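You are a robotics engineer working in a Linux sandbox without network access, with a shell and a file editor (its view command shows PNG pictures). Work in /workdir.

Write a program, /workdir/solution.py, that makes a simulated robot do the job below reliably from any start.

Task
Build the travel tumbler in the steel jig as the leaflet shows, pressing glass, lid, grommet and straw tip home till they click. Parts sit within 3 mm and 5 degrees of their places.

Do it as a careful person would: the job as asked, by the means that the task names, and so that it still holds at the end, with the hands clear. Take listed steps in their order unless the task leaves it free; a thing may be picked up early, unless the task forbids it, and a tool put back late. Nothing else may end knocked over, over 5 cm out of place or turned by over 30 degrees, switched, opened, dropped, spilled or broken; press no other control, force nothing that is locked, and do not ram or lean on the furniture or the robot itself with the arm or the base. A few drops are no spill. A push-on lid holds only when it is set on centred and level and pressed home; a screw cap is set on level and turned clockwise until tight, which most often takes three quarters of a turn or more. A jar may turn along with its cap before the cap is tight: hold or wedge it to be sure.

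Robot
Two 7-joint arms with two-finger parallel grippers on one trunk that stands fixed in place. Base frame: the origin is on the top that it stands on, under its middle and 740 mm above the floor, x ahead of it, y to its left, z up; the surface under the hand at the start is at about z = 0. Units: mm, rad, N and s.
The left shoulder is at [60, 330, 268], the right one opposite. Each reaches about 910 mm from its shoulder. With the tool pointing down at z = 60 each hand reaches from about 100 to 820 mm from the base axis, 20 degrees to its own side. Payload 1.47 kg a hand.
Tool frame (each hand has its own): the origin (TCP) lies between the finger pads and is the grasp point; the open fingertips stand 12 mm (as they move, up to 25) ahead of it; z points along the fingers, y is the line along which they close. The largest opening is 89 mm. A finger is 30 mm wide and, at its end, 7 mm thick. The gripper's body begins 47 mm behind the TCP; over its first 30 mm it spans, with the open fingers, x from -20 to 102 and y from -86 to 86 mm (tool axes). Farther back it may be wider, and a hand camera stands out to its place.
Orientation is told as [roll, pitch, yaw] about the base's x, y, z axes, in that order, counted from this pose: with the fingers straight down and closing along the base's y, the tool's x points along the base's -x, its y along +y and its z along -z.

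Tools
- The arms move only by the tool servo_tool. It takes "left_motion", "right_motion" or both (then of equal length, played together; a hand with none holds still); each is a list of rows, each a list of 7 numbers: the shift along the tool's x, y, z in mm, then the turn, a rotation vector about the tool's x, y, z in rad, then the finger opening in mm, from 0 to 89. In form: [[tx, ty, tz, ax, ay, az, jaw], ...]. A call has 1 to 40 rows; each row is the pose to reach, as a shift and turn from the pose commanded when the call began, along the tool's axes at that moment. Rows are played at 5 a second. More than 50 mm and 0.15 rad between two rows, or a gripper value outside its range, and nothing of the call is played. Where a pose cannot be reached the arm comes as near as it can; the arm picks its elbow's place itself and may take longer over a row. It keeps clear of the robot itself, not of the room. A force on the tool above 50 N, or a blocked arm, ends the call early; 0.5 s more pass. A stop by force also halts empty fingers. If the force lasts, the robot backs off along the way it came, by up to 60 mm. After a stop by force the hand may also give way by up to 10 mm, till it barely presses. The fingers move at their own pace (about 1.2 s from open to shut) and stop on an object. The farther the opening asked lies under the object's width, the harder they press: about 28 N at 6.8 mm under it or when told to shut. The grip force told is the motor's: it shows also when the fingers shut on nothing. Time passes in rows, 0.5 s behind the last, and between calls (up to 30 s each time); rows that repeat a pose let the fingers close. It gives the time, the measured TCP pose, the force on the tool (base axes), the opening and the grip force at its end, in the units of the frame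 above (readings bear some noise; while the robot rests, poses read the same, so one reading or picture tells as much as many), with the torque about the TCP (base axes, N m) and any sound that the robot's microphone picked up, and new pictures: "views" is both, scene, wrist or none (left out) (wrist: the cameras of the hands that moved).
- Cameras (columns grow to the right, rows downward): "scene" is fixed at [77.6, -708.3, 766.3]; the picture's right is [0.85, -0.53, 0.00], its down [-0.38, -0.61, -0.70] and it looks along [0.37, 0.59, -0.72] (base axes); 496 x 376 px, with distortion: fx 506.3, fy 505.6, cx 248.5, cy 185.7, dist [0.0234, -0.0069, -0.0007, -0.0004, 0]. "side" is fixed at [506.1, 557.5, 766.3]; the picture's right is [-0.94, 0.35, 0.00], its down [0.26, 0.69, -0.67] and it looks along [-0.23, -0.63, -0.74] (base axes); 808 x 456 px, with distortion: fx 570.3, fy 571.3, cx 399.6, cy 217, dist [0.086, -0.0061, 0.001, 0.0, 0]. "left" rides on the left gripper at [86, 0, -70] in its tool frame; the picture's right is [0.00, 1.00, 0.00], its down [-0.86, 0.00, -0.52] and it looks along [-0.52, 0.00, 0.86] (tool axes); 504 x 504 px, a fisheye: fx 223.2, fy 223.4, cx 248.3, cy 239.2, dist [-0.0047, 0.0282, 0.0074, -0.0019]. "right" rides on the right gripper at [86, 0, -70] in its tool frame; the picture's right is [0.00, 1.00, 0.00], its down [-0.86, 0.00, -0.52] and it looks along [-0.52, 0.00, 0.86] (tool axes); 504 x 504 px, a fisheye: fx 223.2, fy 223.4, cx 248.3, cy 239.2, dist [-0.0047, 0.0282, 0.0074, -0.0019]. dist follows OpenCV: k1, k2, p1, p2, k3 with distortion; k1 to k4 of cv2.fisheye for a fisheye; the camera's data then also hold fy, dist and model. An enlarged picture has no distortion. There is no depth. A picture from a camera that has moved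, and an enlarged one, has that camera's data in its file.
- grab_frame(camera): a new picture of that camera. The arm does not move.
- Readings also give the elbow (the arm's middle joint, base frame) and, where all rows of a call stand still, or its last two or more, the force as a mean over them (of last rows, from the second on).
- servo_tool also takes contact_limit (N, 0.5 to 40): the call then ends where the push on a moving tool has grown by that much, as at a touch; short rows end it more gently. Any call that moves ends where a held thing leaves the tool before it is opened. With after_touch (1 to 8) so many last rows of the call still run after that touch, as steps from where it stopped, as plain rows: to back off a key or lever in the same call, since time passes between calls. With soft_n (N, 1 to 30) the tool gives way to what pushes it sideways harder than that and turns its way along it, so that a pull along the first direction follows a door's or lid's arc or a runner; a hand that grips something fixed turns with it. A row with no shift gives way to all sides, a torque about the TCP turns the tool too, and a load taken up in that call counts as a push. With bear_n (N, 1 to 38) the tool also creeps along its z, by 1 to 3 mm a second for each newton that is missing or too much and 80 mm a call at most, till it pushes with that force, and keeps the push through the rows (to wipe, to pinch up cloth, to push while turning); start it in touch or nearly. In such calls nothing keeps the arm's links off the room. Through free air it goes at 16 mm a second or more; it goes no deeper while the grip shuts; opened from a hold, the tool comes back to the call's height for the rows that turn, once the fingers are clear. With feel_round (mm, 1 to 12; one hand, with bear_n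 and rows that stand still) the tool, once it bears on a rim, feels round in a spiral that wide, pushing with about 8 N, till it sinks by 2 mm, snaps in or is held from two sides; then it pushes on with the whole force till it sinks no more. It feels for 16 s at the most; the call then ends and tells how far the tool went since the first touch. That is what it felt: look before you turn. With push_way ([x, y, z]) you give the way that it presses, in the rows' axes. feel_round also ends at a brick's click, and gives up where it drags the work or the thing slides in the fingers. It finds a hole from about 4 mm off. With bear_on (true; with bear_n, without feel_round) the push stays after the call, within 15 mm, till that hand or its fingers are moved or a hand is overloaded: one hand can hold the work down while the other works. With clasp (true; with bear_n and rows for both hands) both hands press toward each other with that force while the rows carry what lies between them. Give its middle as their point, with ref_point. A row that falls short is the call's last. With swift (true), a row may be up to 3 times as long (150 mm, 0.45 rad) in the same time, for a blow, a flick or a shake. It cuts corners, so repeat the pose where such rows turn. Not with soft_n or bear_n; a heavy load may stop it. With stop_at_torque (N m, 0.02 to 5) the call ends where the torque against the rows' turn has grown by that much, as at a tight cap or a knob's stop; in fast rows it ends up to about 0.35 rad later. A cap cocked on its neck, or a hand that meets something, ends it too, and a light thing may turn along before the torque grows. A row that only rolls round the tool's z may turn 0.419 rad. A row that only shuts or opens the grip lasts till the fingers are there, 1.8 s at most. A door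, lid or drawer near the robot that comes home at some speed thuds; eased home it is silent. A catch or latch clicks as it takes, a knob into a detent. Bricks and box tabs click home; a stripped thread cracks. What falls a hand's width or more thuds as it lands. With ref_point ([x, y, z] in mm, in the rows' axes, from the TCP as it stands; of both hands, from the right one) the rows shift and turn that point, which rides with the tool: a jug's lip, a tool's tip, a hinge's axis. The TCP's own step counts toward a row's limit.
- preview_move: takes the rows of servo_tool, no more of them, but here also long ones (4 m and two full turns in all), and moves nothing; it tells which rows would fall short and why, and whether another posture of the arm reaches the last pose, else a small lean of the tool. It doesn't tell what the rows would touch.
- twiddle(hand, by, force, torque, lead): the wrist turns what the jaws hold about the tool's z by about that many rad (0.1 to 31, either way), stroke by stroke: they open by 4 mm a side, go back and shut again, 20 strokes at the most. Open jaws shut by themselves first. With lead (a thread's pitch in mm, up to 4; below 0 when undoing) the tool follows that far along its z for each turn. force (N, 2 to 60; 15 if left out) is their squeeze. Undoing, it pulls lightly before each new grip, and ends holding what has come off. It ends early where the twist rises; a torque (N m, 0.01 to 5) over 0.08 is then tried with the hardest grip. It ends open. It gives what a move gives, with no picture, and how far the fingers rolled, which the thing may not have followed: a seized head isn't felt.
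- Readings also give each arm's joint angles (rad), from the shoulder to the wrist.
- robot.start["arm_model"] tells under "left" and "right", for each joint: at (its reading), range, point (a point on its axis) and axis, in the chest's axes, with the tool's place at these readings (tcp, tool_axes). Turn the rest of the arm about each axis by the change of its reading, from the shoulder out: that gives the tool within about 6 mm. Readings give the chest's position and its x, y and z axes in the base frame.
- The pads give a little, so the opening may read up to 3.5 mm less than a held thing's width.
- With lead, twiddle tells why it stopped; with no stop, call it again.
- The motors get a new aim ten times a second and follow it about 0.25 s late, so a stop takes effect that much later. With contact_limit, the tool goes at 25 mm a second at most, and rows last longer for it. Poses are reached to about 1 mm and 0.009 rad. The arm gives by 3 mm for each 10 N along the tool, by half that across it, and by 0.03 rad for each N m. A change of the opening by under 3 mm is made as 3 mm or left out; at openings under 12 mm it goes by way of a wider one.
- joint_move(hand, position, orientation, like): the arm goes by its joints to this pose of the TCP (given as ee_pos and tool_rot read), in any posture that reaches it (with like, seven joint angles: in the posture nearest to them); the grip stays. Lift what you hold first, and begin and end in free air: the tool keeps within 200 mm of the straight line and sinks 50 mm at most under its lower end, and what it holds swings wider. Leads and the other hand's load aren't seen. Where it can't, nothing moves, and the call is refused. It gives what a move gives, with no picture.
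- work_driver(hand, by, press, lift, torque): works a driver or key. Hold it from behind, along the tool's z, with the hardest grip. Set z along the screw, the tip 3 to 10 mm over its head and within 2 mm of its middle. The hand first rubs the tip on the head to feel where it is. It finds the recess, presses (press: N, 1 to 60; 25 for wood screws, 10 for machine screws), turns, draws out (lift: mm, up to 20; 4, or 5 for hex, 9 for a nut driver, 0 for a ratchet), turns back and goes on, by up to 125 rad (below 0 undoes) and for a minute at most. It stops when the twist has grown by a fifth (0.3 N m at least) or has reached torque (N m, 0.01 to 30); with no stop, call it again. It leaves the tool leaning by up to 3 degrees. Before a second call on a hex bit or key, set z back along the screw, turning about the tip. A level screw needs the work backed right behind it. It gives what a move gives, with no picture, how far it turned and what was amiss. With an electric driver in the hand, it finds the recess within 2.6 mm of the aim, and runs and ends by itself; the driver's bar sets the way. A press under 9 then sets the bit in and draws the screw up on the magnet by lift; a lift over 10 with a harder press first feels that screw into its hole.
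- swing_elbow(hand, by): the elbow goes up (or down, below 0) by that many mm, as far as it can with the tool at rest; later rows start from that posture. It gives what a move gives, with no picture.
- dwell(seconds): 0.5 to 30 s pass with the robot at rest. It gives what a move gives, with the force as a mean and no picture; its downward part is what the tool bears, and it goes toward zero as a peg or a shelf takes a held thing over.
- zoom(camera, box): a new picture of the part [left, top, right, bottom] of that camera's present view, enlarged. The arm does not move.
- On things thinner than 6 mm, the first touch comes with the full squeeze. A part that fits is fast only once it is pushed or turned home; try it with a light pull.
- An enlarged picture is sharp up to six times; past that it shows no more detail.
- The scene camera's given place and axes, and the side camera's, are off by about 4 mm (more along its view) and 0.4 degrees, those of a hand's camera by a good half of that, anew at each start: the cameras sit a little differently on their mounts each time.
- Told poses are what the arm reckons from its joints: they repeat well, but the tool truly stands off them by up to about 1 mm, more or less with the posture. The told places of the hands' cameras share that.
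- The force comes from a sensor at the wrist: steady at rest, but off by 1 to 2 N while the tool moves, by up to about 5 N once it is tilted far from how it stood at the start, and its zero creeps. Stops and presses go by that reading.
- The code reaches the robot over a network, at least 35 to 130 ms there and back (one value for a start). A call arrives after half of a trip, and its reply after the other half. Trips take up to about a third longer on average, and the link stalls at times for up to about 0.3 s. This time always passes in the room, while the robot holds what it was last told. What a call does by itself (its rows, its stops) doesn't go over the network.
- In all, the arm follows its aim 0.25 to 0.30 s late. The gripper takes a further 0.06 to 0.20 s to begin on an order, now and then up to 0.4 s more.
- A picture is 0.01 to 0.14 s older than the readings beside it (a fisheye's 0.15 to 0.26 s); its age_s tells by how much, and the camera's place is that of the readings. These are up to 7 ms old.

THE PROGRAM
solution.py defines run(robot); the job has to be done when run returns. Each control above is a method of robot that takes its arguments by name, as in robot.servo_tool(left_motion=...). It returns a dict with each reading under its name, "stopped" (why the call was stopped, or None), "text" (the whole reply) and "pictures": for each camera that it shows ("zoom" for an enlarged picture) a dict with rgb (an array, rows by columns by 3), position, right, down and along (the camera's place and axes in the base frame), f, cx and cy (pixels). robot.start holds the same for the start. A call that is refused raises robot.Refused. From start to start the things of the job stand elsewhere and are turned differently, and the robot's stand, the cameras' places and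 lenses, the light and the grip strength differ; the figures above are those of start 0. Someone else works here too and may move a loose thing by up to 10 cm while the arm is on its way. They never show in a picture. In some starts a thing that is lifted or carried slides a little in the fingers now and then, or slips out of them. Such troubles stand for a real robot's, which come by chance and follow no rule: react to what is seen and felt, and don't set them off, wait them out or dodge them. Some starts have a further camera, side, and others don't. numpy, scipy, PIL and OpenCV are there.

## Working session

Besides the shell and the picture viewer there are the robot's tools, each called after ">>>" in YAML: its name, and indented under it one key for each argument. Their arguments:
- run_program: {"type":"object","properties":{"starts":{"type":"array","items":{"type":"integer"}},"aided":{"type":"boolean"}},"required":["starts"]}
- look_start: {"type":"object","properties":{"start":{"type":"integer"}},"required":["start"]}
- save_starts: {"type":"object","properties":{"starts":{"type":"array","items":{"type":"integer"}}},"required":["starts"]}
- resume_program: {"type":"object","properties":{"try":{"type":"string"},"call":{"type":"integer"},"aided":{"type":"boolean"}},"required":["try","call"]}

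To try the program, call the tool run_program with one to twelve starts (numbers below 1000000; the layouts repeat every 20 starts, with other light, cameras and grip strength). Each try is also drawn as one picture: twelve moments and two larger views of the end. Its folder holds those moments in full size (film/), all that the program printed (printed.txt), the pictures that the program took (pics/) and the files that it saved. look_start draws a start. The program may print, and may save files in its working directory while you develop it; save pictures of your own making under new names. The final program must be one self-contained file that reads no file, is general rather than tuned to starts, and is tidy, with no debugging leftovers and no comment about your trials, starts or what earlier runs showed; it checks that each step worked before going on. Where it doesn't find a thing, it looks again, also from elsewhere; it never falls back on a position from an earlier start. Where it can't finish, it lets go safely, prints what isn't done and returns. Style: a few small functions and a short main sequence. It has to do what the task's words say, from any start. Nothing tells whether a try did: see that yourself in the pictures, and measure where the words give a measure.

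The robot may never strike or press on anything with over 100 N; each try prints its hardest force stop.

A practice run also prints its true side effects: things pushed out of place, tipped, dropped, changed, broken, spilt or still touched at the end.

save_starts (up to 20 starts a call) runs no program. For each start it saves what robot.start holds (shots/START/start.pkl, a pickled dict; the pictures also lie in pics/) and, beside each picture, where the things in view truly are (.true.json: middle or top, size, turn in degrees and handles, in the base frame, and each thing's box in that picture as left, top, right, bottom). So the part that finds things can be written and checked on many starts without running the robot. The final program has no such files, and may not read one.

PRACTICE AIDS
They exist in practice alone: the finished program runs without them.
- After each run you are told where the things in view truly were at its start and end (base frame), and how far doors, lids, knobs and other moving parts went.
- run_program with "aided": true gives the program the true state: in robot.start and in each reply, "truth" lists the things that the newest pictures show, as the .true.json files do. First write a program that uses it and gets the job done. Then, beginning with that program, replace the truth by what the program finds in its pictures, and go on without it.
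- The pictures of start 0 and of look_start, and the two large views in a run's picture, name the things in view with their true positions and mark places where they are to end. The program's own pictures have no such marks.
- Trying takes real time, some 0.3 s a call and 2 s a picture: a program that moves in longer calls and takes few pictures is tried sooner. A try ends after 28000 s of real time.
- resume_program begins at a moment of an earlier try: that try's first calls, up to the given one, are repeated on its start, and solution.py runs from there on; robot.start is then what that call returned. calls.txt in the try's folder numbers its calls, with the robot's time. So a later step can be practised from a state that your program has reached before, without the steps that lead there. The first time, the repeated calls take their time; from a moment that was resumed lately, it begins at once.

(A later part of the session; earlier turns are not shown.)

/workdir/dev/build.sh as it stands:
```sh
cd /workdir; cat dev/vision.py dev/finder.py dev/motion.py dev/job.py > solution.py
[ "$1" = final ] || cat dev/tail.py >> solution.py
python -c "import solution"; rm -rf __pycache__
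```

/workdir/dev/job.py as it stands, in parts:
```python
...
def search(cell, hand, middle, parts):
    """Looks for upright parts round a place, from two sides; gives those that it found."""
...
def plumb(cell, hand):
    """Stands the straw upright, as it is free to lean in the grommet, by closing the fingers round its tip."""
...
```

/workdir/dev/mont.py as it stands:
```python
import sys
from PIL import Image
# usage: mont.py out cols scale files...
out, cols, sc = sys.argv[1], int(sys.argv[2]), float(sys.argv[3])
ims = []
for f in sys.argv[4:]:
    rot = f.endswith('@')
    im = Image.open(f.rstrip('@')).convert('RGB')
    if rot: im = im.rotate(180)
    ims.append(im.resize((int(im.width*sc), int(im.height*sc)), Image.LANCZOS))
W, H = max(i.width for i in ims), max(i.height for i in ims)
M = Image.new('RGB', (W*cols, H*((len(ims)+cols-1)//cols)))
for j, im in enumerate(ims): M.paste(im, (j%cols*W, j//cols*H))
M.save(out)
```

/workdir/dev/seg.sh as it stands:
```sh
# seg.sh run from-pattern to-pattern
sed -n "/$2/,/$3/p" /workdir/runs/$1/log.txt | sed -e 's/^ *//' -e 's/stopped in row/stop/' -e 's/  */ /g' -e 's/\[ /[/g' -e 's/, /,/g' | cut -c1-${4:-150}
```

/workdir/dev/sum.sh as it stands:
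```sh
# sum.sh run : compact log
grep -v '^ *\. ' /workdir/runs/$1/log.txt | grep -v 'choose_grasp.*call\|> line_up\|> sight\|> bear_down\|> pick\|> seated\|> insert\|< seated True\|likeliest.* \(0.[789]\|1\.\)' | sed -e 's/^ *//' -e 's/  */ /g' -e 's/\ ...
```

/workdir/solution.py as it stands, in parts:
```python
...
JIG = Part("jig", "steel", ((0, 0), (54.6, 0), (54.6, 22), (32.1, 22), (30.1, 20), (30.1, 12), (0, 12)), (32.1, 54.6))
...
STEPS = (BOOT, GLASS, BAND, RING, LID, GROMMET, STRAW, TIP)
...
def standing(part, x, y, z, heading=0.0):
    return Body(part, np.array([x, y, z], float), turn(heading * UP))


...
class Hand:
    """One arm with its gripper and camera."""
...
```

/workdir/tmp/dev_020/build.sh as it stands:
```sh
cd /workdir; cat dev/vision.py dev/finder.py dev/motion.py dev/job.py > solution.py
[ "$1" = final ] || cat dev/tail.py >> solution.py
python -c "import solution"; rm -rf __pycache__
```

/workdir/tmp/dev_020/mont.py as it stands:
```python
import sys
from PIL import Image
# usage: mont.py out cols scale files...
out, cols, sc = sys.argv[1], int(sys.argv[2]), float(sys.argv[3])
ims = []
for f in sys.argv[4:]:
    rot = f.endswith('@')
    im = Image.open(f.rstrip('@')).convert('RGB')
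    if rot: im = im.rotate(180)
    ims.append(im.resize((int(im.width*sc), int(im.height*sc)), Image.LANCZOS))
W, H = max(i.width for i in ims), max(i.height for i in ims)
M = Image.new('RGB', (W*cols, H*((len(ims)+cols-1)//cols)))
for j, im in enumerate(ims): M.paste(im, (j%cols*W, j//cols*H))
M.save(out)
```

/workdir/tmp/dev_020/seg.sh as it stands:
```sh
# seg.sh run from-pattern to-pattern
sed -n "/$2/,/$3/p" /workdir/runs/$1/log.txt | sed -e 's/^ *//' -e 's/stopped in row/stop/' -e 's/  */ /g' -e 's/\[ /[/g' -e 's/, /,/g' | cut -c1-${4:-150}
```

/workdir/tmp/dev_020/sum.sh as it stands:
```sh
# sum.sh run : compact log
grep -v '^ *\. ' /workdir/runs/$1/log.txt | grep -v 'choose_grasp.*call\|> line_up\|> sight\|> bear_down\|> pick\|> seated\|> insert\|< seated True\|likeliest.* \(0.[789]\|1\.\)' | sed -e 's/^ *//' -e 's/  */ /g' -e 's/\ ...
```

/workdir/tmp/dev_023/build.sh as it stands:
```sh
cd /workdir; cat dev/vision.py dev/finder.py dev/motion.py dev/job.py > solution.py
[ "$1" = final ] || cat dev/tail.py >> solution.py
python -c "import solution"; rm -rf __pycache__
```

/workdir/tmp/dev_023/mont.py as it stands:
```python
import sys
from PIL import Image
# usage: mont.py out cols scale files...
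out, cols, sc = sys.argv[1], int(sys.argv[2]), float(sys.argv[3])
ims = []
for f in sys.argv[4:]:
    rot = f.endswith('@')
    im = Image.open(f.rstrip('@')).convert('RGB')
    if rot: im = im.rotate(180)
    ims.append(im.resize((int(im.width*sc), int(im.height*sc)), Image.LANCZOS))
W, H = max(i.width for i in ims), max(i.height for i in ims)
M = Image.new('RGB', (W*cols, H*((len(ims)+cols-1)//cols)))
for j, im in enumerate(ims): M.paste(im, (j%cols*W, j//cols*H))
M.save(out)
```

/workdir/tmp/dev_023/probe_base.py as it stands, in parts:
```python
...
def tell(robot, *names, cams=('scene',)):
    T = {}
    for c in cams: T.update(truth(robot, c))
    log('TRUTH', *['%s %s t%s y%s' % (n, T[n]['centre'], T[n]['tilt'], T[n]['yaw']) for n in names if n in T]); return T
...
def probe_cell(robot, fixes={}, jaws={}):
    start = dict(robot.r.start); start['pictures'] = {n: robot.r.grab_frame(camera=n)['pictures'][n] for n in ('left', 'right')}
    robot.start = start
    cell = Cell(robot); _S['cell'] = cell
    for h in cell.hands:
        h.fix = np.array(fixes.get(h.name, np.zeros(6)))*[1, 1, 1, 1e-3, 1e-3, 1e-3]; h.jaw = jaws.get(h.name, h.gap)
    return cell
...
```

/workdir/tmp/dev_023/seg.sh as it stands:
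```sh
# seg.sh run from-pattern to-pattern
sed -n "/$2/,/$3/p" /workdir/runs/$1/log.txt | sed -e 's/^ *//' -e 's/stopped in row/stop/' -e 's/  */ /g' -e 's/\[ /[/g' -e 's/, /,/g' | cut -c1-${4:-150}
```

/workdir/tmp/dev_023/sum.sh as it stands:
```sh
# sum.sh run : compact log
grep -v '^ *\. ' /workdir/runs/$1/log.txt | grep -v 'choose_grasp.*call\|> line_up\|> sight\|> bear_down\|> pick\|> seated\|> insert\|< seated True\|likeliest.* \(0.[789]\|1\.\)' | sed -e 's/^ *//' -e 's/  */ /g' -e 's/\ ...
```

View /workdir/tmp/a.png

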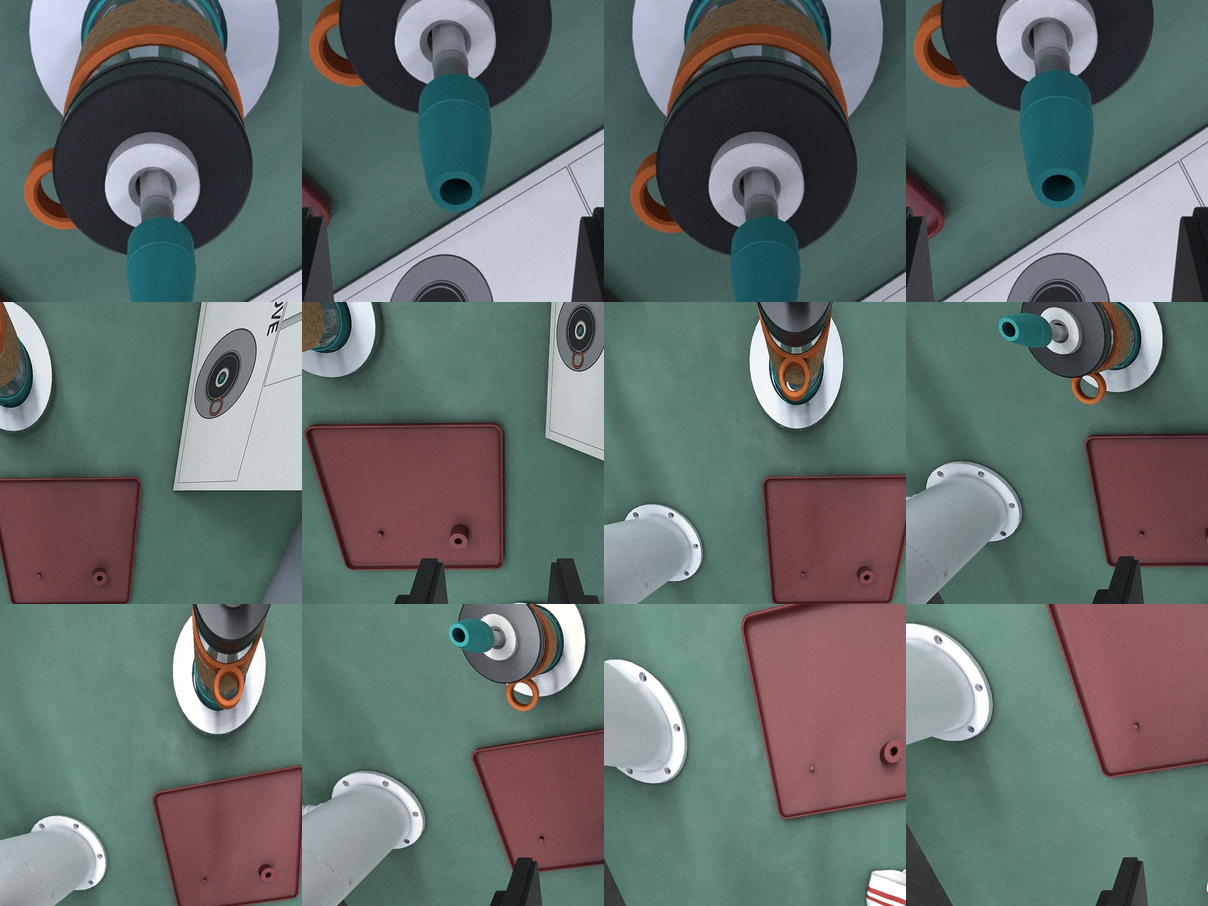

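```bash
cd /workdir && grep -n zoom runs/027_start108/calls.txt | sed -n 55,80p | tr '\n' ';'; echo; grep -n zoom runs/027_start100/calls.txt | tail -22 | tr '\n' ';'; ls runs/027_start108/pics/*zoom.png | sed -n 55,80p | xargs -n1 basename | tr '\n' ' '
```

```text
338:338 574.9 s zoom;341:341 577.7 s zoom;343:343 579.4 s zoom;346:346 582.8 s zoom;348:348 584.7 s zoom;350:350 586.5 s zoom;352:352 588.1 s zoom;354:354 590.4 s zoom;356:356 592.1 s zoom;359:359 595.9 s zoom;361:361 597.7 s zoom;363:363 599.5 s zoom;365:365 601.2 s zoom;368:368 606.6 s zoom;376:376 616.4 s zoom;384:384 625.5 s zoom;392:392 634.6 s zoom;400:400 643.7 s zoom;408:408 652.9 s zoom;418:418 665.3 s zoom;420:420 667.1 s zoom;422:422 668.9 s zoom;424:424 670.6 s zoom;426:426 673.6 s zoom;428:428 675.2 s zoom;431:431 678.0 s zoom;
165:165 333.4 s zoom;179:179 350.7 s zoom;183:183 361.7 s zoom;190:190 373.7 s zoom;198:198 384.2 s zoom;212:212 399.8 s zoom;216:216 405.4 s zoom;223:223 419.1 s zoom;232:232 445.2 s zoom;236:236 458.0 s zoom;243:243 471.9 s zoom;260:260 492.5 s zoom;264:264 496.5 s zoom;265:265 496.7 s zoom;272:272 509.2 s zoom;273:273 509.4 s zoom;280:280 520.9 s zoom;281:281 521.2 s zoom;288:288 532.1 s zoom;289:289 532.3 s zoom;296:296 543.6 s zoom;297:297 543.9 s zoom;381_zoom.png 384_zoom.png 386_zoom.png 389_zoom.png 392_zoom.png 394_zoom.png 396_zoom.png 398_zoom.png 400_zoom.png 403_zoom.png 405_zoom.png 407_zoom.png 409_zoom.png 412_zoom.png 421_zoom.png 429_zoom.png 437_zoom.png 445_zoom.png 454_zoom.png 464_zoom.png 466_zoom.png 468_zoom.png 470_zoom.png 472_zoom.png 474_zoom.png 477_zoom.png 
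```

```bash
cd /workdir && grep zoom runs/027_start108/calls.txt | sed -n 38,56p | tr '\n' ';'; python dev/mont.py tmp/a.png 4 0.6 runs/027_start108/pics/{412,421,429,454}_zoom.png $(ls runs/027_start100/pics/*zoom.png | tail -11 | head -4); sh dev/build.sh
```

```text
232 416.7 s zoom;236 422.2 s zoom;243 435.4 s zoom;252 461.5 s zoom;256 474.1 s zoom;263 487.7 s zoom;277 505.1 s zoom;285 515.0 s zoom;293 524.2 s zoom;301 533.2 s zoom;309 542.4 s zoom;317 551.5 s zoom;327 563.8 s zoom;329 565.5 s zoom;332 568.3 s zoom;334 570.1 s zoom;336 573.3 s zoom;338 574.9 s zoom;341 577.7 s zoom;
```

View /workdir/tmp/a.png

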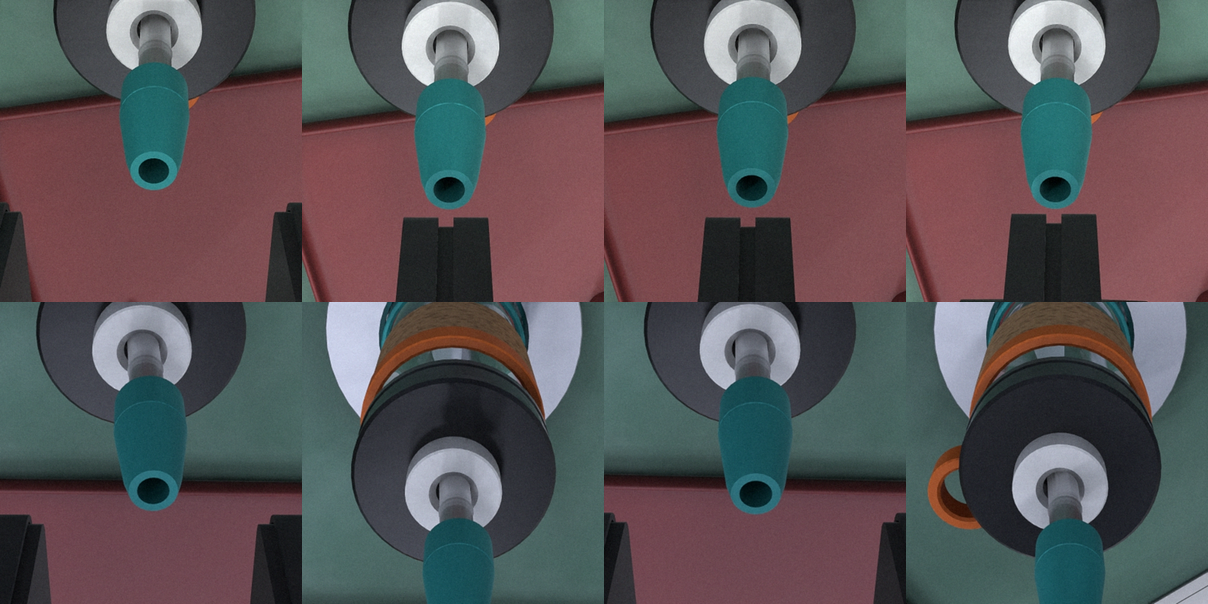

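>>> run_program:
  starts: [100,104,108]
  aided: true

```text
start 100: the program ran to its end; ended at 546 s after 289 calls; force stops 0; side effects: none; picture: runs/028_start100/film.png
truly, at the start (base frame, mm): steel jig middle [343.0, -47.0, 11.0], turned 84.0 degrees; silicone boot middle [262.0, 152.0, 19.0], turned 71.0 degrees; cork band middle [366.0, 116.0, 26.0], turned 71.0 degrees; carry ring middle [292.0, 239.0, 11.0], turned 131.0 degrees; long steel straw middle [385.0, -354.0, 103.0], turned 88.0 degrees; slim tumbler glass middle [396.0, 205.0, 70.0], turned 71.0 degrees; tumbler lid middle [388.0, -262.0, 19.0], turned 88.0 degrees; straw grommet middle [278.0, -259.0, 15.0], turned 88.0 degrees; straw tip middle [276.0, -351.0, 21.0], turned 88.0 degrees; tumbler leaflet middle [590.0, -89.0, 133.0], turned -90.0 degrees; tea towel middle [490.0, -599.0, 23.0], its own corners [[623.0, -512.0, 22.0], [606.0, -596.0, 1.0], [393.0, -636.0, 1.0], [514.0, -572.0, 45.0]], 24% lying open; red body tray middle [329.0, 178.0, 7.0], turned -109.0 degrees; red lid tray middle [332.0, -308.0, 15.0], turned -92.0 degrees
truly, at the end (base frame, mm): steel jig middle [343.0, -47.0, 11.0], turned 84.0 degrees; silicone boot middle [342.0, -47.0, 26.0], turned 67.0 degrees; cork band middle [343.0, -47.0, 95.0], turned 71.0 degrees; carry ring middle [342.0, -58.0, 122.0], turned -91.0 degrees; long steel straw middle [342.0, -47.0, 118.0], turned 91.0 degrees; slim tumbler glass middle [342.0, -47.0, 81.0], turned 72.0 degrees; tumbler lid middle [342.0, -47.0, 151.0], turned 88.0 degrees; straw grommet middle [342.0, -47.0, 164.0], turned 87.0 degrees; straw tip middle [342.0, -47.0, 219.0], turned 88.0 degrees; tea towel middle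 [490.0, -599.0, 23.0], its own corners [[623.0, -512.0, 22.0], [606.0, -596.0, 1.0], [393.0, -636.0, 1.0], [514.0, -572.0, 45.0]], 24% lying open; red lid tray middle [332.0, -308.0, 15.0], turned -92.0 degrees; red body tray middle [329.0, 178.0, 7.0], turned -109.0 degrees
Trying again: the cork band is not where it was
The tumbler is built.

start 104: the program ran to its end; ended at 675 s after 409 calls; force stops 0; side effects: none; picture: runs/028_start104/film.png
truly, at the start (base frame, mm): steel jig middle [286.0, -123.0, 11.0], turned -170.0 degrees; silicone boot middle [288.0, 133.0, 19.0], turned 84.0 degrees; cork band middle [397.0, 122.0, 26.0], turned 84.0 degrees; carry ring middle [297.0, 226.0, 11.0], turned 144.0 degrees; long steel straw middle [406.0, -378.0, 103.0], turned 91.0 degrees; slim tumbler glass middle [407.0, 215.0, 70.0], turned 84.0 degrees; tumbler lid middle [405.0, -286.0, 19.0], turned 91.0 degrees; straw grommet middle [295.0, -287.0, 15.0], turned 91.0 degrees; straw tip middle [296.0, -379.0, 21.0], turned 91.0 degrees; tea towel middle [490.0, -599.0, 23.0], its own corners [[623.0, -512.0, 22.0], [606.0, -596.0, 1.0], [393.0, -636.0, 1.0], [514.0, -572.0, 45.0]], 24% lying open; red lid tray middle [351.0, -334.0, 15.0], turned -89.0 degrees; tumbler leaflet middle [605.0, -32.0, 133.0], turned -88.0 degrees; red body tray middle [347.0, 174.0, 7.0], turned -96.0 degrees
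truly, at the end (base frame, mm): steel jig middle [286.0, -123.0, 11.0], turned -170.0 degrees; silicone boot middle [287.0, -122.0, 26.0], turned 94.0 degrees; cork band middle [286.0, -123.0, 95.0], turned 84.0 degrees; carry ring middle [287.0, -134.0, 122.0], turned -88.0 degrees; long steel straw middle [287.0, -123.0, 118.0], turned 92.0 degrees; slim tumbler glass middle [287.0, -122.0, 81.0], turned 84.0 degrees; tumbler lid middle [287.0, -122.0, 151.0], turned 89.0 degrees; straw grommet middle [287.0, -122.0, 164.0], turned 126.0 degrees; straw tip middle [287.0, -123.0, 220.0], turned 91.0 degrees; red lid tray middle [351.0, -334.0, 15.0], turned -89.0 degrees; tea towel middle [490.0, -599.0, 23.0], its own corners [[623.0, -512.0, 22.0], [606.0, -596.0, 1.0], [393.0, -636.0, 1.0], [514.0, -572.0, 45.0]], 24% lying open; red body tray middle [347.0, 174.0, 7.0], turned -96.0 degrees
Trying again: the straw tip does not sit in its place
The tumbler is built.

start 108: the program ran to its end; ended at 545 s after 286 calls; force stops 0; side effects: none; picture: runs/028_start108/film.png
truly, at the start (base frame, mm): steel jig middle [310.0, -114.0, 11.0], turned -161.0 degrees; silicone boot middle [272.0, 130.0, 19.0], turned 80.0 degrees; cork band middle [381.0, 111.0, 26.0], turned 80.0 degrees; carry ring middle [288.0, 221.0, 11.0], turned 140.0 degrees; long steel straw middle [404.0, -357.0, 103.0], turned 99.0 degrees; slim tumbler glass middle [397.0, 204.0, 70.0], turned 80.0 degrees; tumbler lid middle [390.0, -266.0, 19.0], turned 99.0 degrees; straw grommet middle [281.0, -283.0, 15.0], turned 99.0 degrees; straw tip middle [296.0, -374.0, 21.0], turned 99.0 degrees; tumbler leaflet middle [612.0, -76.0, 133.0], turned -89.0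 degrees; tea towel middle [490.0, -599.0, 23.0], its own corners [[623.0, -512.0, 22.0], [606.0, -596.0, 1.0], [393.0, -636.0, 1.0], [514.0, -572.0, 45.0]], 24% lying open; red lid tray middle [343.0, -321.0, 15.0], turned -81.0 degrees; red body tray middle [334.0, 167.0, 7.0], turned -100.0 degrees
truly, at the end (base frame, mm): steel jig middle [310.0, -114.0, 11.0], turned -161.0 degrees; silicone boot middle [311.0, -114.0, 26.0], turned 83.0 degrees; cork band middle [311.0, -115.0, 95.0], turned 80.0 degrees; carry ring middle [311.0, -126.0, 122.0], turned -90.0 degrees; long steel straw middle [311.0, -115.0, 118.0], turned 102.0 degrees; slim tumbler glass middle [311.0, -114.0, 81.0], turned 80.0 degrees; tumbler lid middle [311.0, -114.0, 151.0], turned 100.0 degrees; straw grommet middle [311.0, -114.0, 164.0], turned 90.0 degrees; straw tip middle [310.0, -114.0, 219.0], turned 92.0 degrees; tea towel middle [490.0, -599.0, 23.0], its own corners [[623.0, -512.0, 22.0], [606.0, -596.0, 1.0], [393.0, -636.0, 1.0], [514.0, -572.0, 45.0]], 24% lying open; red lid tray middle [343.0, -321.0, 15.0], turned -81.0 degrees
Trying again: the carry ring slipped out of the fingers
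The tumbler is built.
```

```bash
cd /workdir && sh dev/sum.sh 028_start104 200 | sed -n '/install right straw tip/,$p' | grep -v 'search\|likeliest' | head -70; echo; sh dev/sum.sh 028_start100 200 | sed -n '/install right straw tip/,$p' | head -30;  echo; sh dev/sum.sh 028_start108 200 | sed -n '/install right straw tip/,$p' | head -30
```

```text
> install right straw tip call 246
< choose_grasp (4.71,0,0)
fit straw tip m0.95 mid [296.7 -379.9 21.] moved [0.7 -2.9 0.] tilt [0. 0.1] ERR [0.7 0.1 0.] T 0 91.0 #250
fit straw tip m0.88 mid [296.7 -381.6 18.4] moved [0.7 -4.6 2.4] tilt [0.1 -0.2] ERR [0.7 -1.6 -2.6] T 0 91.0 #250
fit straw tip m0.89 mid [286.4 -128.8 273.2] moved [0.2 -0.1 0.3] tilt [1. 0.6] ERR [0.4 -0.8 0.2] T 1 91.0 #257
fit straw tip m0.89 mid [286.4 -128.8 273.1] moved [0.2 -0.1 6.2] tilt [1. 0.5] ERR [0.4 -0.8 0.1] T 1 91.0 #257
fit straw tip m0.31 mid [286.3 -134.8 263.6] moved [0.1 -6. 2.7] tilt [0.2 7.2] ERR [0.3 -6.8 -9.4] T 1 91.0 #257
fit straw tip m0.21 mid [286.6 -132. 258.3] moved [0.4 -3.2 3.4] tilt [0.7 3.8] ERR [0.6 -4. -14.7] T 1 91.0 #257
fit straw tip m0.25 mid [286.8 -135.7 253.7] moved [0.6 -6.8 4.8] tilt [0.6 6.1] ERR [0.8 -7.7 -19.3] T 1 91.0 #257
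fit straw m0.87 mid [286.5 -120.9 119.1] moved [-0.3 0.8 0.1] tilt [0.1 -0.7] ERR [-0.5 2.1 1.1] T 0 92.0 #257
< sight 0.58
> lower right 0 call 257
< lower True
> settle right straw tip call 270
fit straw tip m0.95 mid [287. -122.6 221.1] moved [0.4 -0.7 2.1] tilt [-0.2 0.3] ERR [0. 0.4 1.1] T 1 91.0 #271
fit straw tip m0.96 mid [287. -122.4 221.4] moved [0.4 -1. 1.4] tilt [-0.2 0.4] ERR [0. 0.6 1.4] T 1 91.0 #271
> push_home right straw tip 0 call 271
< push_home True
fit straw tip m0.95 mid [287.2 -122.4 221.9] moved [0.6 -0.4 2.9] tilt [-0.3 0.8] ERR [0.2 0.6 1.9] T 0 91.0 #279
fit straw tip m0.95 mid [287.2 -122.3 222.] moved [0.2 0.1 0.5] tilt [-0.3 0.8] ERR [0.2 0.7 2.] T 0 91.0 #279
> push_home right straw tip 1 call 279
< push_home True
fit straw tip m0.94 mid [287.4 -122.2 222.3] moved [0.8 -0.2 3.3] tilt [-0.4 0.9] ERR [0.4 0.8 2.3] T 0 91.0 #287
fit straw tip m0.94 mid [287.4 -122.1 222.4] moved [0.2 0.2 0.4] tilt [-0.4 1.] ERR [0.4 0.9 2.4] T 0 91.0 #287
> push_home right straw tip 2 call 287
< push_home True
fit straw tip m0.95 mid [287.3 -122.5 221.] moved [0.6 -0.5 2.] tilt [-0.3 0.8] ERR [0.3 0.5 1.] T 0 91.0 #295
fit straw tip m0.96 mid [287.3 -122.3 221.3] moved [-0.1 -0.2 -1.] tilt [-0.3 1.] ERR [0.3 0.7 1.3] T 0 91.0 #295
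> push_home right straw tip 3 call 295
< push_home True
fit straw tip m0.93 mid [287.2 -122.3 221.8] moved [0.6 -0.3 2.8] tilt [-0.4 0.8] ERR [0.2 0.7 1.8] T 0 91.0 #303
fit straw tip m0.94 mid [287.2 -122.2 222.] moved [-0. 0.1 0.7] tilt [-0.4 0.9] ERR [0.2 0.8 2.] T 0 91.0 #303
> push_home right straw tip 4 call 303
< push_home True
fit straw tip m0.92 mid [287.1 -122.4 221.9] moved [0.5 -0.4 2.9] tilt [-0.3 0.9] ERR [0.1 0.6 1.9] T 0 91.0 #311
fit straw tip m0.94 mid [287.2 -122.3 222.1] moved [-0.1 -0.1 0.1] tilt [-0.3 1.] ERR [0.2 0.7 2.1] T 0 91.0 #311
> push_home right straw tip 5 call 311
< push_home True
! settle Trouble the straw tip does not sit in its place
PRINT Trying again: the straw tip does not sit in its place
> recover right straw tip call 318
> follow_jig right call 319
< follow_jig False
> locate right straw tip call 323
> settle right straw tip call 360
fit straw tip m0.94 mid [287.1 -123. 221.1] moved [0.5 -1. 2.1] tilt [-0.4 0.7] ERR [0.1 -0. 1.1] T 0 91.0 #361
fit straw tip m0.98 mid [287.1 -122.6 221.9] moved [0.5 -0.6 -10.7] tilt [-0.4 1.] ERR [0.1 0.4 1.9] T 0 91.0 #361
> push_home right straw tip 0 call 361
< push_home True
fit straw tip m0.94 mid [287.1 -122.2 221.9] moved [0.5 -0.2 2.9] tilt [-0.3 1.] ERR [0.1 0.8 1.9] T 0 91.0 #369
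fit straw tip m0.94 mid [287.1 -122.1 222.] moved [-0. 0.4 0.1] tilt [-0.3 1.1] ERR [0.1 0.9 2.] T 0 91.0 #369
> push_home right straw tip 1 call 369
< push_home True
fit straw tip m0.94 mid [287.4 -122.2 221.6] moved [0.7 -0.2 2.6] tilt [-0.2 1.] ERR [0.4 0.8 1.6] T 0 91.0 #377
fit straw tip m0.96 mid [287.4 -122.1 221.8] moved [0.3 0. -0.2] tilt [-0.2 1.1] ERR [0.4 0.9 1.8] T 0 91.0 #377
> push_home right straw tip 2 call 377
< push_home True
fit straw tip m0.95 mid [287.1 -122.4 221.3] moved [0.5 -0.4 2.3] tilt [-0.4 0.9] ERR [0.1 0.6 1.3] T 0 91.0 #385
fit straw tip m0.96 mid [287.1 -122.3 221.5] moved [-0.3 -0.1 -0.3] tilt [-0.4 1.] ERR [0.1 0.7 1.5] T 0 91.0 #385
> push_home right straw tip 3 call 385
< push_home True
fit straw tip m0.97 mid [287.1 -122.6 220.8] moved [0.5 -0.6 1.8] tilt [-0.3 0.9] ERR [0.1 0.4 0.8] T 0 91.0 #393
fit straw tip m0.98 mid [287.1 -122.5 221.] moved [0. -0.3 -0.5] tilt [-0.3 1.] ERR [0.1 0.5 1.] T 0 91.0 #393
> plumb right call 393
fit lid m0.89 mid [287. -122.7 150.8] moved [0.6 -0.4 0.3] tilt [-0. 0.1] ERR [0. -0.7 -0.2] T 0 89.0 #397
fit straw tip m0.91 mid [287.4 -123.5 219.4] moved [0.2 -0.7 0.4] tilt [-0.3 0.3] ERR [0.4 -0.5 -0.6] T 0 91.0 #398
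> aim_loop left call 399
fit carry ring m0.79 mid [285.4 -123.3 123.4] moved [-0.7 -0.7 1.4] tilt [-0.1 0.2] head -88 ERR [-1.2 -0.8 1.4] T 0 -88.0 #404
fit carry ring m0.79 mid [285.4 -123.4 123.4] moved [0.1 -0.1 0.2] tilt [-0.1 0.2] head -88 ERR [-1.2 -0.9 1.4] T 0 -88.0 #404
PRINT The tumbler is built.

> install right straw tip call 246
< choose_grasp (4.71,0,0)
fit straw tip m0.95 mid [276.3 -351.3 21.] moved [-0.7 -4.3 0.] tilt [-0. 0.1] ERR [0.3 -0.3 0.] T 0 88.0 #250
fit straw tip m0.87 mid [276.2 -353.2 18.3] moved [-0.8 -6.2 2.3] tilt [0. -0.2] ERR [0.2 -2.2 -2.7] T 0 88.0 #250
fit straw tip m0.85 mid [344. -53. 274.9] moved [0.8 0.2 -0.] tilt [0.9 0.2] ERR [1. 0. -0.1] T 1 88.0 #257
fit straw tip m0.85 mid [344. -53. 274.9] moved [0.8 0.1 5.9] tilt [0.9 0.2] ERR [1. -0. -0.1] T 1 88.0 #257
fit straw tip m0.28 mid [343.9 -58.2 266.2] moved [0.7 -5.1 3.3] tilt [0.8 7.5] ERR [0.9 -5.2 -8.8] T 1 88.0 #257
fit straw tip m0.21 mid [344. -58. 257.6] moved [0.7 -4.8 0.7] tilt [0.5 4.3] ERR [1. -5. -17.4] T 1 88.0 #257
fit straw tip m0.14 mid [343.1 -59.6 255.8] moved [-0.2 -6.5 4.9] tilt [-0.5 5.2] ERR [0.1 -6.6 -19.2] T 1 88.0 #257
fit straw m0.77 mid [343.2 -46.2 117.9] moved [0.2 0.9 -0.2] tilt [-0.1 -0.3] ERR [1.2 0.8 -0.1] T 0 91.0 #257
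< sight 1.02
> lower right 0 call 257
< lower True
> settle right straw tip call 273
fit straw tip m0.93 mid [342.5 -47. 219.4] moved [-0.4 -0.2 0.4] tilt [0.1 -0.1] ERR [0.5 0. 0.4] T 1 88.0 #274
fit straw tip m0.93 mid [342.5 -47. 219.4] moved [0.4 -0.2 0.3] tilt [0.1 -0.1] ERR [0.5 0. 0.4] T 1 88.0 #274
> plumb right call 274
fit lid m0.88 mid [343. -46.6 150.6] moved [-0.1 0.6 0.1] tilt [-0. 0.1] ERR [1. 0.4 -0.4] T 0 88.0 #278
fit straw tip m0.94 mid [342.6 -47.3 219.1] moved [0.1 -0.4 0.1] tilt [0.1 -0.2] ERR [0.6 -0.3 0.1] T 1 88.0 #279
> aim_loop left call 280
fit carry ring m0.80 mid [342.1 -47.3 123.3] moved [-1.6 -0. 1.3] tilt [-0.4 0.1] head -92 ERR [-0.1 -0.8 1.3] T 0 -91.0 #285
fit carry ring m0.80 mid [342.1 -47.4 123.3] moved [-0.6 0.7 0.3] tilt [-0.4 0.2] head -92 ERR [-0.1 -0.9 1.3] T 0 -91.0 #285
PRINT The tumbler is built.
> withdraw call 286
END real 560 cpu 25 clicks 4

> install right straw tip call 243
< choose_grasp (4.71,0,0)
TILTED ring [311.0, -125.0, 122.0] 180 -90.0
fit straw tip m0.93 mid [296. -374.7 20.9] moved [1. -3.7 -0.1] tilt [-0. 0.1] ERR [0. -0.7 -0.1] T 0 99.0 #247
fit straw tip m0.85 mid [296. -376.5 18.2] moved [1. -5.5 2.2] tilt [0. -0.2] ERR [-0. -2.5 -2.8] T 0 99.0 #247
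TILTED ring [311.0, -125.0, 122.0] 180 -90.0
fit straw tip m0.91 mid [312.5 -120.7 273.9] moved [0.5 -0.6 1.9] tilt [0.1 0.2] ERR [0.5 -0.7 -0.1] T 0 92.0 #254
fit straw tip m0.91 mid [312.5 -120.8 273.9] moved [0.5 -0.6 7.8] tilt [0.1 0.2] ERR [0.5 -0.8 -0.1] T 0 92.0 #254
fit straw tip m0.21 mid [312.6 -121. 262.6] moved [0.6 -0.8 2.5] tilt [0.5 0.4] ERR [0.6 -1. -11.4] T 0 92.0 #254
fit straw tip m0.20 mid [312.5 -123.8 259.1] moved [0.5 -3.6 5.] tilt [0.3 1.6] ERR [0.5 -3.8 -14.9] T 0 92.0 #254
fit straw tip m0.18 mid [311.7 -129.4 252.1] moved [-0.3 -9.2 4.] tilt [-0.1 7.9] ERR [-0.3 -9.4 -21.9] T 0 92.0 #254
fit straw m0.83 mid [310.8 -112.9 118.2] moved [0. 0.2 0.] tilt [0. -0.6] ERR [0.8 0.1 0.2] T 0 101.0 #254
< sight 1.88
> lower right 0 call 254
< lower True
> settle right straw tip call 269
TILTED ring [311.0, -126.0, 122.0] 179 -90.0
fit straw tip m0.95 mid [310.7 -114.4 219.8] moved [-0.1 -0.5 0.8] tilt [-0.3 0.4] ERR [0.7 -0.4 0.8] T 0 92.0 #270
fit straw tip m0.95 mid [310.7 -114.5 219.5] moved [-0. 0.1 0.4] tilt [-0.3 0.3] ERR [0.7 -0.5 0.5] T 0 92.0 #270
> plumb right call 270
TILTED ring [311.0, -126.0, 122.0] 179 -90.0
fit lid m0.88 mid [311. -114.6 150.6] moved [0.7 0.2 0.1] tilt [-0. 0.1] ERR [0. -0.6 -0.4] T 0 100.0 #274
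TILTED ring [311.0, -126.0, 122.0] 179 -90.0
fit straw tip m0.91 mid [310.7 -114.8 219.3] moved [-0.2 -0.3 0.3] tilt [-0.4 0.] ERR [0.7 -0.8 0.3] T 0 92.0 #275
> aim_loop left call 276
TILTED ring [311.0, -126.0, 122.0] 179 -90.0
fit carry ring m0.83 mid [310.1 -113.9 122.5] moved [-0.6 1. 0.5] tilt [-0.1 -0.5] head -90 ERR [-0.9 0.6 0.5] T 179 -90.0 #281
fit carry ring m0.82 mid [310. -113.8 122.4] moved [0.3 0.1 0.1] tilt [-0. -0.5] head -90 ERR [-1. 0.7 0.4] T 179 -90.0 #281
PRINT The tumbler is built.
> withdraw call 282
```

```bash
cd /workdir && cat dev/probe.sh dev/probe_base.py dev/q3.py; sed -n 258,304p runs/027_start100/calls.txt | tr '\n' ';'
```

```text
cd /workdir; sh dev/build.sh; cat dev/probe_base.py $1 >> solution.py

# ---- probe harness
def truth(robot, cam='scene'):
    r = robot.r.grab_frame(camera=cam); return {t['name'].split()[-1]: t for t in r.get('truth', [])}
def tell(robot, *names, cams=('scene',)):
    T = {}
    for c in cams: T.update(truth(robot, c))
    log('TRUTH', *['%s %s t%s y%s' % (n, T[n]['centre'], T[n]['tilt'], T[n]['yaw']) for n in names if n in T]); return T
def snap(robot, name, point, size=70, cam='scene'):
    p = robot.r.grab_frame(camera=cam)['pictures'][cam]; v = View(p); u = v.pixels(np.array(point, float)); h = size/2*v.focal[0]/np.linalg.norm(point-v.eye)
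    z = robot.r.zoom(camera=cam, box=[int(u[0]-h), int(u[1]-h), int(u[0]+h), int(u[1]+h)])['pictures']['zoom']['rgb']
    Image.fromarray((255*(z/255)**.7).astype(np.uint8)).save(name+'.jpg')
def probe_cell(robot, fixes={}, jaws={}):
    start = dict(robot.r.start); start['pictures'] = {n: robot.r.grab_frame(camera=n)['pictures'][n] for n in ('left', 'right')}
    robot.start = start
    cell = Cell(robot); _S['cell'] = cell
    for h in cell.hands:
        h.fix = np.array(fixes.get(h.name, np.zeros(6)))*[1, 1, 1, 1e-3, 1e-3, 1e-3]; h.jaw = jaws.get(h.name, h.gap)
    return cell
def run(robot):
    try: probe(_Spy(robot))
    except Exception: log(traceback.format_exc())
def probe(robot):
    for i in range(10):
        T = tell(robot, 'ring', 'band', 'glass', 'boot', cams=('scene',))
        r = robot.r.dwell(seconds=25)
258 490.6 s servo_tool;259 492.5 s servo_tool;260 492.5 s zoom;261 494.4 s servo_tool;262 495.4 s servo_tool;263 496.4 s servo_tool;264 496.5 s zoom;265 496.7 s zoom;266 499.3 s servo_tool;267 503.5 s servo_tool;268 505.1 s servo_tool;269 506.7 s servo_tool;270 508.1 s servo_tool;271 509.1 s servo_tool;272 509.2 s zoom;273 509.4 s zoom;274 510.6 s servo_tool;275 514.8 s servo_tool;276 516.8 s servo_tool;277 518.6 s servo_tool;278 519.9 s servo_tool;279 520.9 s servo_tool;280 520.9 s zoom;281 521.2 s zoom;282 522.3 s servo_tool;283 526.5 s servo_tool;284 528.1 s servo_tool;285 529.8 s servo_tool;286 531.0 s servo_tool;287 532.0 s servo_tool;288 532.1 s zoom;289 532.3 s zoom;290 533.5 s servo_tool;291 537.7 s servo_tool;292 539.5 s servo_tool;293 541.3 s servo_tool;294 542.5 s servo_tool;295 543.5 s servo_tool;296 543.6 s zoom;297 543.9 s zoom;298 545.0 s servo_tool;299 549.2 s servo_tool;300 551.0 s servo_tool;301 552.6 s servo_tool;302 553.7 s servo_tool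;303 554.9 s servo_tool;304 558.3 s servo_tool;
```

```bash
cd /workdir && grep ' fix' runs/028_start100/log.txt; cat > dev/q4.py <<'EOF'
def probe(robot):
    cell = probe_cell(robot, {'right': FIX})
    left, right = cell.hands
    T = tell(robot, 'tip', 'straw', 'lid', 'grommet', cams=('scene', 'right'))
    xy = np.array(T['lid']['centre'][:2], float)
    cell.things[JIG] = standing(JIG, *xy, 0)
    for part in STEPS:
        cell.things[part] = standing(part, *xy, part.seat, -np.pi/2); cell.built.append(part)
    _go = Hand.set_jaw
    def sj(self, o):
        _go(self, o); tell(robot, 'tip', 'straw', 'lid', cams=('scene', 'right'))
    Hand.set_jaw = sj
    plumb(cell, right)
EOF
python - <<'EOF'
import re
l=[x for x in open('/workdir/runs/028_start100/log.txt') if ' fix' in x][1]
v=re.search(r'\[(.*?)\]',l).group(1).split()
open('/workdir/dev/q4.py','a').write('FIX = [%s]\n'%','.join(v))
EOF
sed -i 's/    for _ in range(5):\n        cell.travel(hand, round_tip/XX/' dev/job.py; sh dev/probe.sh dev/q4.py; tail -2 solution.py
```

```text
   fix [-2.3  2.1  5.9 -2.   1.8  3. ] jig [342.7 -47.5   0. ]
   fix [-0.2  0.6  3.4 -3.  -1.8 -1.5] jig [343.7 -46.4   0. ]
    plumb(cell, right)
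FIX = [-0.2,0.6,3.4,-3.,-1.8,-1.5]
```

>>> resume_program:
  try: "027_start100"
  call: 263
  aided: true

```text
start 100: the program ran to its end; ended at 557 s after 66 calls; force stops 0; side effects: none; picture: runs/029_start100/film.png
truly, at the start (base frame, mm): steel jig middle [343.0, -47.0, 11.0], turned 84.0 degrees; silicone boot middle [262.0, 152.0, 19.0], turned 71.0 degrees; cork band middle [366.0, 116.0, 26.0], turned 71.0 degrees; carry ring middle [292.0, 239.0, 11.0], turned 131.0 degrees; long steel straw middle [385.0, -354.0, 103.0], turned 88.0 degrees; slim tumbler glass middle [396.0, 205.0, 70.0], turned 71.0 degrees; tumbler lid middle [388.0, -262.0, 19.0], turned 88.0 degrees; straw grommet middle [278.0, -259.0, 15.0], turned 88.0 degrees; straw tip middle [276.0, -351.0, 21.0], turned 88.0 degrees; tumbler leaflet middle [590.0, -89.0, 133.0], turned -90.0 degrees; tea towel middle [490.0, -599.0, 23.0], its own corners [[623.0, -512.0, 22.0], [606.0, -596.0, 1.0], [393.0, -636.0, 1.0], [514.0, -572.0, 45.0]], 24% lying open; red body tray middle [329.0, 178.0, 7.0], turned -109.0 degrees; red lid tray middle [332.0, -308.0, 15.0], turned -92.0 degrees
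truly, at the end (base frame, mm): steel jig middle [343.0, -47.0, 11.0], turned 84.0 degrees; silicone boot middle [343.0, -47.0, 26.0], turned 73.0 degrees; cork band middle [343.0, -48.0, 95.0], turned 68.0 degrees; carry ring middle [343.0, -58.0, 122.0], turned -89.0 degrees; long steel straw middle [342.0, -48.0, 118.0], turned 85.0 degrees; slim tumbler glass middle [343.0, -47.0, 81.0], turned 71.0 degrees; tumbler lid middle [343.0, -47.0, 151.0], turned 88.0 degrees; straw grommet middle [343.0, -47.0, 164.0], turned 91.0 degrees; straw tip middle [344.0, -46.0, 219.0], turned 88.0 degrees; tumbler leaflet middle [590.0, -89.0, 133.0], turned -90.0 degrees; red body tray middle [329.0, 178.0, 7.0], turned -109.0 degrees; red lid tray middle [332.0, -308.0, 15.0], turned -92.0 degrees
```

```bash
cd /workdir && sh dev/seg.sh 029_start100 . ZZZ 190 | head -80
```

```text
TRUTH tip [344.0,-45.0,219.0] t0 y88.0 straw [342.0,-48.0,118.0] t2 y85.0 lid [343.0,-47.0,151.0] t0 y88.0 grommet [343.0,-47.0,164.0] t0 y91.0
> plumb right call 0
. r 3 t498 [343.5,-46.3,282.5] [0.2 -0.2 -90. ] F [0.1,-0.1,0.1] gap 36.8 0.1 
TRUTH tip [344.0,-45.0,219.0] t0 y88.0 straw [342.0,-48.0,118.0] t2 y85.0 lid [343.0,-47.0,151.0] t0 y88.0
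. r 2 t499 [343.1,-47.1,282.3] [0. 0.5 -90. ] F [0.0,0.0,0.0] gap 36.8 0.1 
fit lid m0.88 mid [343.4 -47. 150.5] moved [0.4 -0. 0. ] tilt [-0. 0.1] ERR [0.4 -0. -0.5] T 0 88.0 #3 0.2s
fit straw tip m0.94 mid [344.5 -45.7 219.1] moved [1.5 1.3 0.1] tilt [-0.2 0.4] ERR [0.5 -0.7 0.1] T 0 88.0 #4 0.1s
. r 8 t502 [343.4,-47.4,281.8] [0.2 0. -41.9] F [0.5,0.3,0.2] gap 36.8 0.1 
. r 18 t506 [343.3,-46.7,232.2] [0.2 0. -41.9] F [0.0,-0.2,0.3] gap 36.8 0.1 
. r 3 t508 [343.3,-46.7,232.3] [0.2 0. -41.9] F [0.1,0.1,0.3] gap 14.8 0.0 
TRUTH tip [343.0,-47.0,219.0] t0 y88.0 straw [342.0,-49.0,118.0] t2 y85.0 lid [343.0,-47.0,151.0] t0 y88.0
. r 3 t510 [343.3,-46.7,232.3] [0.2 0. -41.9] F [0.1,-0.1,0.3] gap 36.8 0.1 
TRUTH tip [344.0,-46.0,219.0] t0 y88.0 straw [342.0,-48.0,118.0] t2 y85.0 lid [343.0,-47.0,151.0] t0 y88.0
. r 3 t511 [343.1,-47.0,280.2] [0.2 0. -41.9] F [0.1,-0.1,-0.1] gap 36.8 0.1 
. r 2 t512 [343.4,-46.8,282.0] [0.2 0. -41.9] F [0.2,-0.2,-0.1] gap 36.8 0.0 
fit lid m0.83 mid [343.8 -46.9 150.6] moved [0.4 0.2 0.1] tilt [-0.1 0.1] ERR [0.8 0.1 -0.4] T 0 88.0 #11 0.2s
fit straw tip m0.89 mid [345.1 -45.3 219.2] moved [0.5 0.5 0.2] tilt [-0.2 0.4] ERR [1.1 0.7 0.2] T 0 88.0 #12 0.1s
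. r 2 t514 [344.2,-46.9,282.1] [0.2 0. -40.4] F [0.2,-0.2,0.0] gap 36.8 0.0 
. r 18 t518 [343.2,-46.7,232.2] [0.2 0. -40.4] F [0.4,-0.2,0.3] gap 36.8 0.0 
. r 3 t520 [344.0,-46.9,232.3] [0.2 0. -40.4] F [0.1,-0.1,0.2] gap 14.8 0.5 
TRUTH tip [343.0,-46.0,219.0] t0 y88.0 straw [342.0,-48.0,118.0] t2 y85.0 lid [343.0,-47.0,151.0] t0 y88.0
. r 3 t522 [344.0,-46.9,232.2] [0.2 0. -40.4] F [0.1,-0.1,0.3] gap 36.8 0.0 
TRUTH tip [344.0,-45.0,219.0] t0 y88.0 straw [342.0,-48.0,118.0] t2 y85.0 lid [343.0,-47.0,151.0] t0 y88.0
. r 3 t523 [343.2,-47.3,279.7] [0.2 0. -40.4] F [-0.1,-0.3,0.0] gap 36.8 0.0 
. r 2 t524 [344.5,-46.6,282.8] [0.2 0. -40.4] F [0.2,-0.1,-0.1] gap 36.8 0.1 
fit lid m0.83 mid [343.7 -47.1 150.6] moved [-0.1 -0.2 0.1] tilt [-0.1 0.1] ERR [0.7 -0.1 -0.4] T 0 88.0 #19 0.2s
fit straw tip m0.91 mid [344.9 -45.5 219.3] moved [-0.3 -0.1 0.3] tilt [-0.2 0.4] ERR [0.9 -0.5 0.3] T 0 88.0 #20 0.1s
. r 2 t526 [342.9,-47.0,282.5] [0.2 0. -37.7] F [0.2,-0.1,-0.2] gap 36.8 0.1 
. r 18 t530 [343.5,-47.0,232.0] [0.1 0. -37.2] F [0.3,-0.1,0.1] gap 36.8 0.1 
. r 3 t532 [343.5,-47.0,232.0] [0.1 0. -37.2] F [0.2,0.2,0.2] gap 14.8 0.1 
TRUTH tip [343.0,-47.0,219.0] t0 y88.0 straw [342.0,-49.0,118.0] t2 y85.0 lid [343.0,-47.0,151.0] t0 y88.0
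. r 3 t534 [343.5,-47.0,232.0] [0.1 0. -37.2] F [0.3,0.1,-0.1] gap 36.8 0.0 
TRUTH tip [344.0,-46.0,219.0] t0 y88.0 straw [342.0,-48.0,118.0] t2 y85.0 lid [343.0,-47.0,151.0] t0 y88.0
. r 3 t535 [343.9,-46.9,279.9] [0.2 0. -37.2] F [0.1,0.1,-0.1] gap 36.8 0.0 
. r 2 t536 [343.7,-47.1,282.1] [0.2 0. -37.2] F [0.2,-0.1,-0.1] gap 37.2 0.2 
fit lid m0.82 mid [343.9 -47. 150.7] moved [0.1 0.1 0.2] tilt [-0.1 0.1] ERR [0.9 -0. -0.3] T 0 88.0 #27 0.2s
fit straw tip m0.90 mid [345.2 -45.5 219.3] moved [0.3 0.1 0.3] tilt [-0.2 0.4] ERR [1.2 0.5 0.3] T 0 88.0 #28 0.1s
. r 2 t537 [343.6,-47.1,281.9] [0.1 0. -43.3] F [0.1,-0.1,-0.1] gap 37.2 0.2 
. r 18 t542 [344.1,-46.9,232.6] [0.1 0. -43.3] F [0.3,-0.2,0.1] gap 36.8 0.1 
. r 3 t543 [344.1,-46.9,232.6] [0.1 0. -43.3] F [0.4,-0.3,0.1] gap 14.8 0.0 
TRUTH tip [343.0,-46.0,219.0] t0 y88.0 straw [342.0,-48.0,118.0] t2 y85.0 lid [343.0,-47.0,151.0] t0 y88.0
. r 3 t545 [344.1,-46.9,232.6] [0.1 0. -43.3] F [0.4,-0.2,0.4] gap 36.8 0.1 
TRUTH tip [344.0,-45.0,219.0] t0 y88.0 straw [342.0,-48.0,118.0] t2 y85.0 lid [343.0,-47.0,151.0] t0 y88.0
. r 3 t547 [344.1,-47.2,280.2] [0.1 0. -43.3] F [0.3,0.1,0.0] gap 36.8 0.2 
. r 2 t548 [343.9,-47.1,282.0] [0.1 0. -43.3] F [0.5,0.0,0.1] gap 36.8 0.2 
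fit lid m0.82 mid [343.9 -47.1 150.5] moved [-0. -0.1 -0. ] tilt [-0.1 0.1] ERR [0.9 -0.1 -0.5] T 0 88.0 #35 0.2s
fit straw tip m0.91 mid [345. -45.4 219.2] moved [-0.3 0.2 0.2] tilt [-0.2 0.5] ERR [1. -0.4 0.2] T 0 88.0 #36 0.1s
. r 3 t549 [343.9,-47.2,281.9] [0.1 0. -35.6] F [0.2,-0.3,0.0] gap 36.8 0.0 
. r 18 t554 [343.8,-47.0,232.6] [0.1 0. -35.6] F [0.3,-0.3,0.5] gap 36.8 0.1 
. r 3 t555 [343.8,-47.1,232.6] [0.1 0. -35.6] F [0.3,-0.2,0.4] gap 14.8 0.0 
TRUTH tip [343.0,-47.0,219.0] t0 y88.0 straw [342.0,-49.0,118.0] t2 y85.0 lid [343.0,-47.0,151.0] t0 y88.0
. r 3 t557 [343.8,-47.1,232.6] [0.1 0. -35.6] F [0.2,-0.1,0.4] gap 36.8 0.1 
TRUTH tip [344.0,-46.0,219.0] t0 y88.0 straw [342.0,-48.0,118.0] t2 y85.0 lid [343.0,-47.0,151.0] t0 y88.0
! plumb Trouble the straw does not stand upright
Traceback (most recent call last):
File "solution.py",line 1281,in run
try: probe(_Spy(robot))
~~~~~^^^^^^^^^^^^^
File "solution.py",line 1295,in probe
plumb(cell,right)
~~~~~^^^^^^^^^^^^^
File "solution.py",line 1199,in g
try: r = f(*a,**k)
~^^^^^^^^^
File "solution.py",line 1098,in plumb
raise Trouble("the straw does not stand upright")
<run_path>.Trouble: the straw does not stand upright
```

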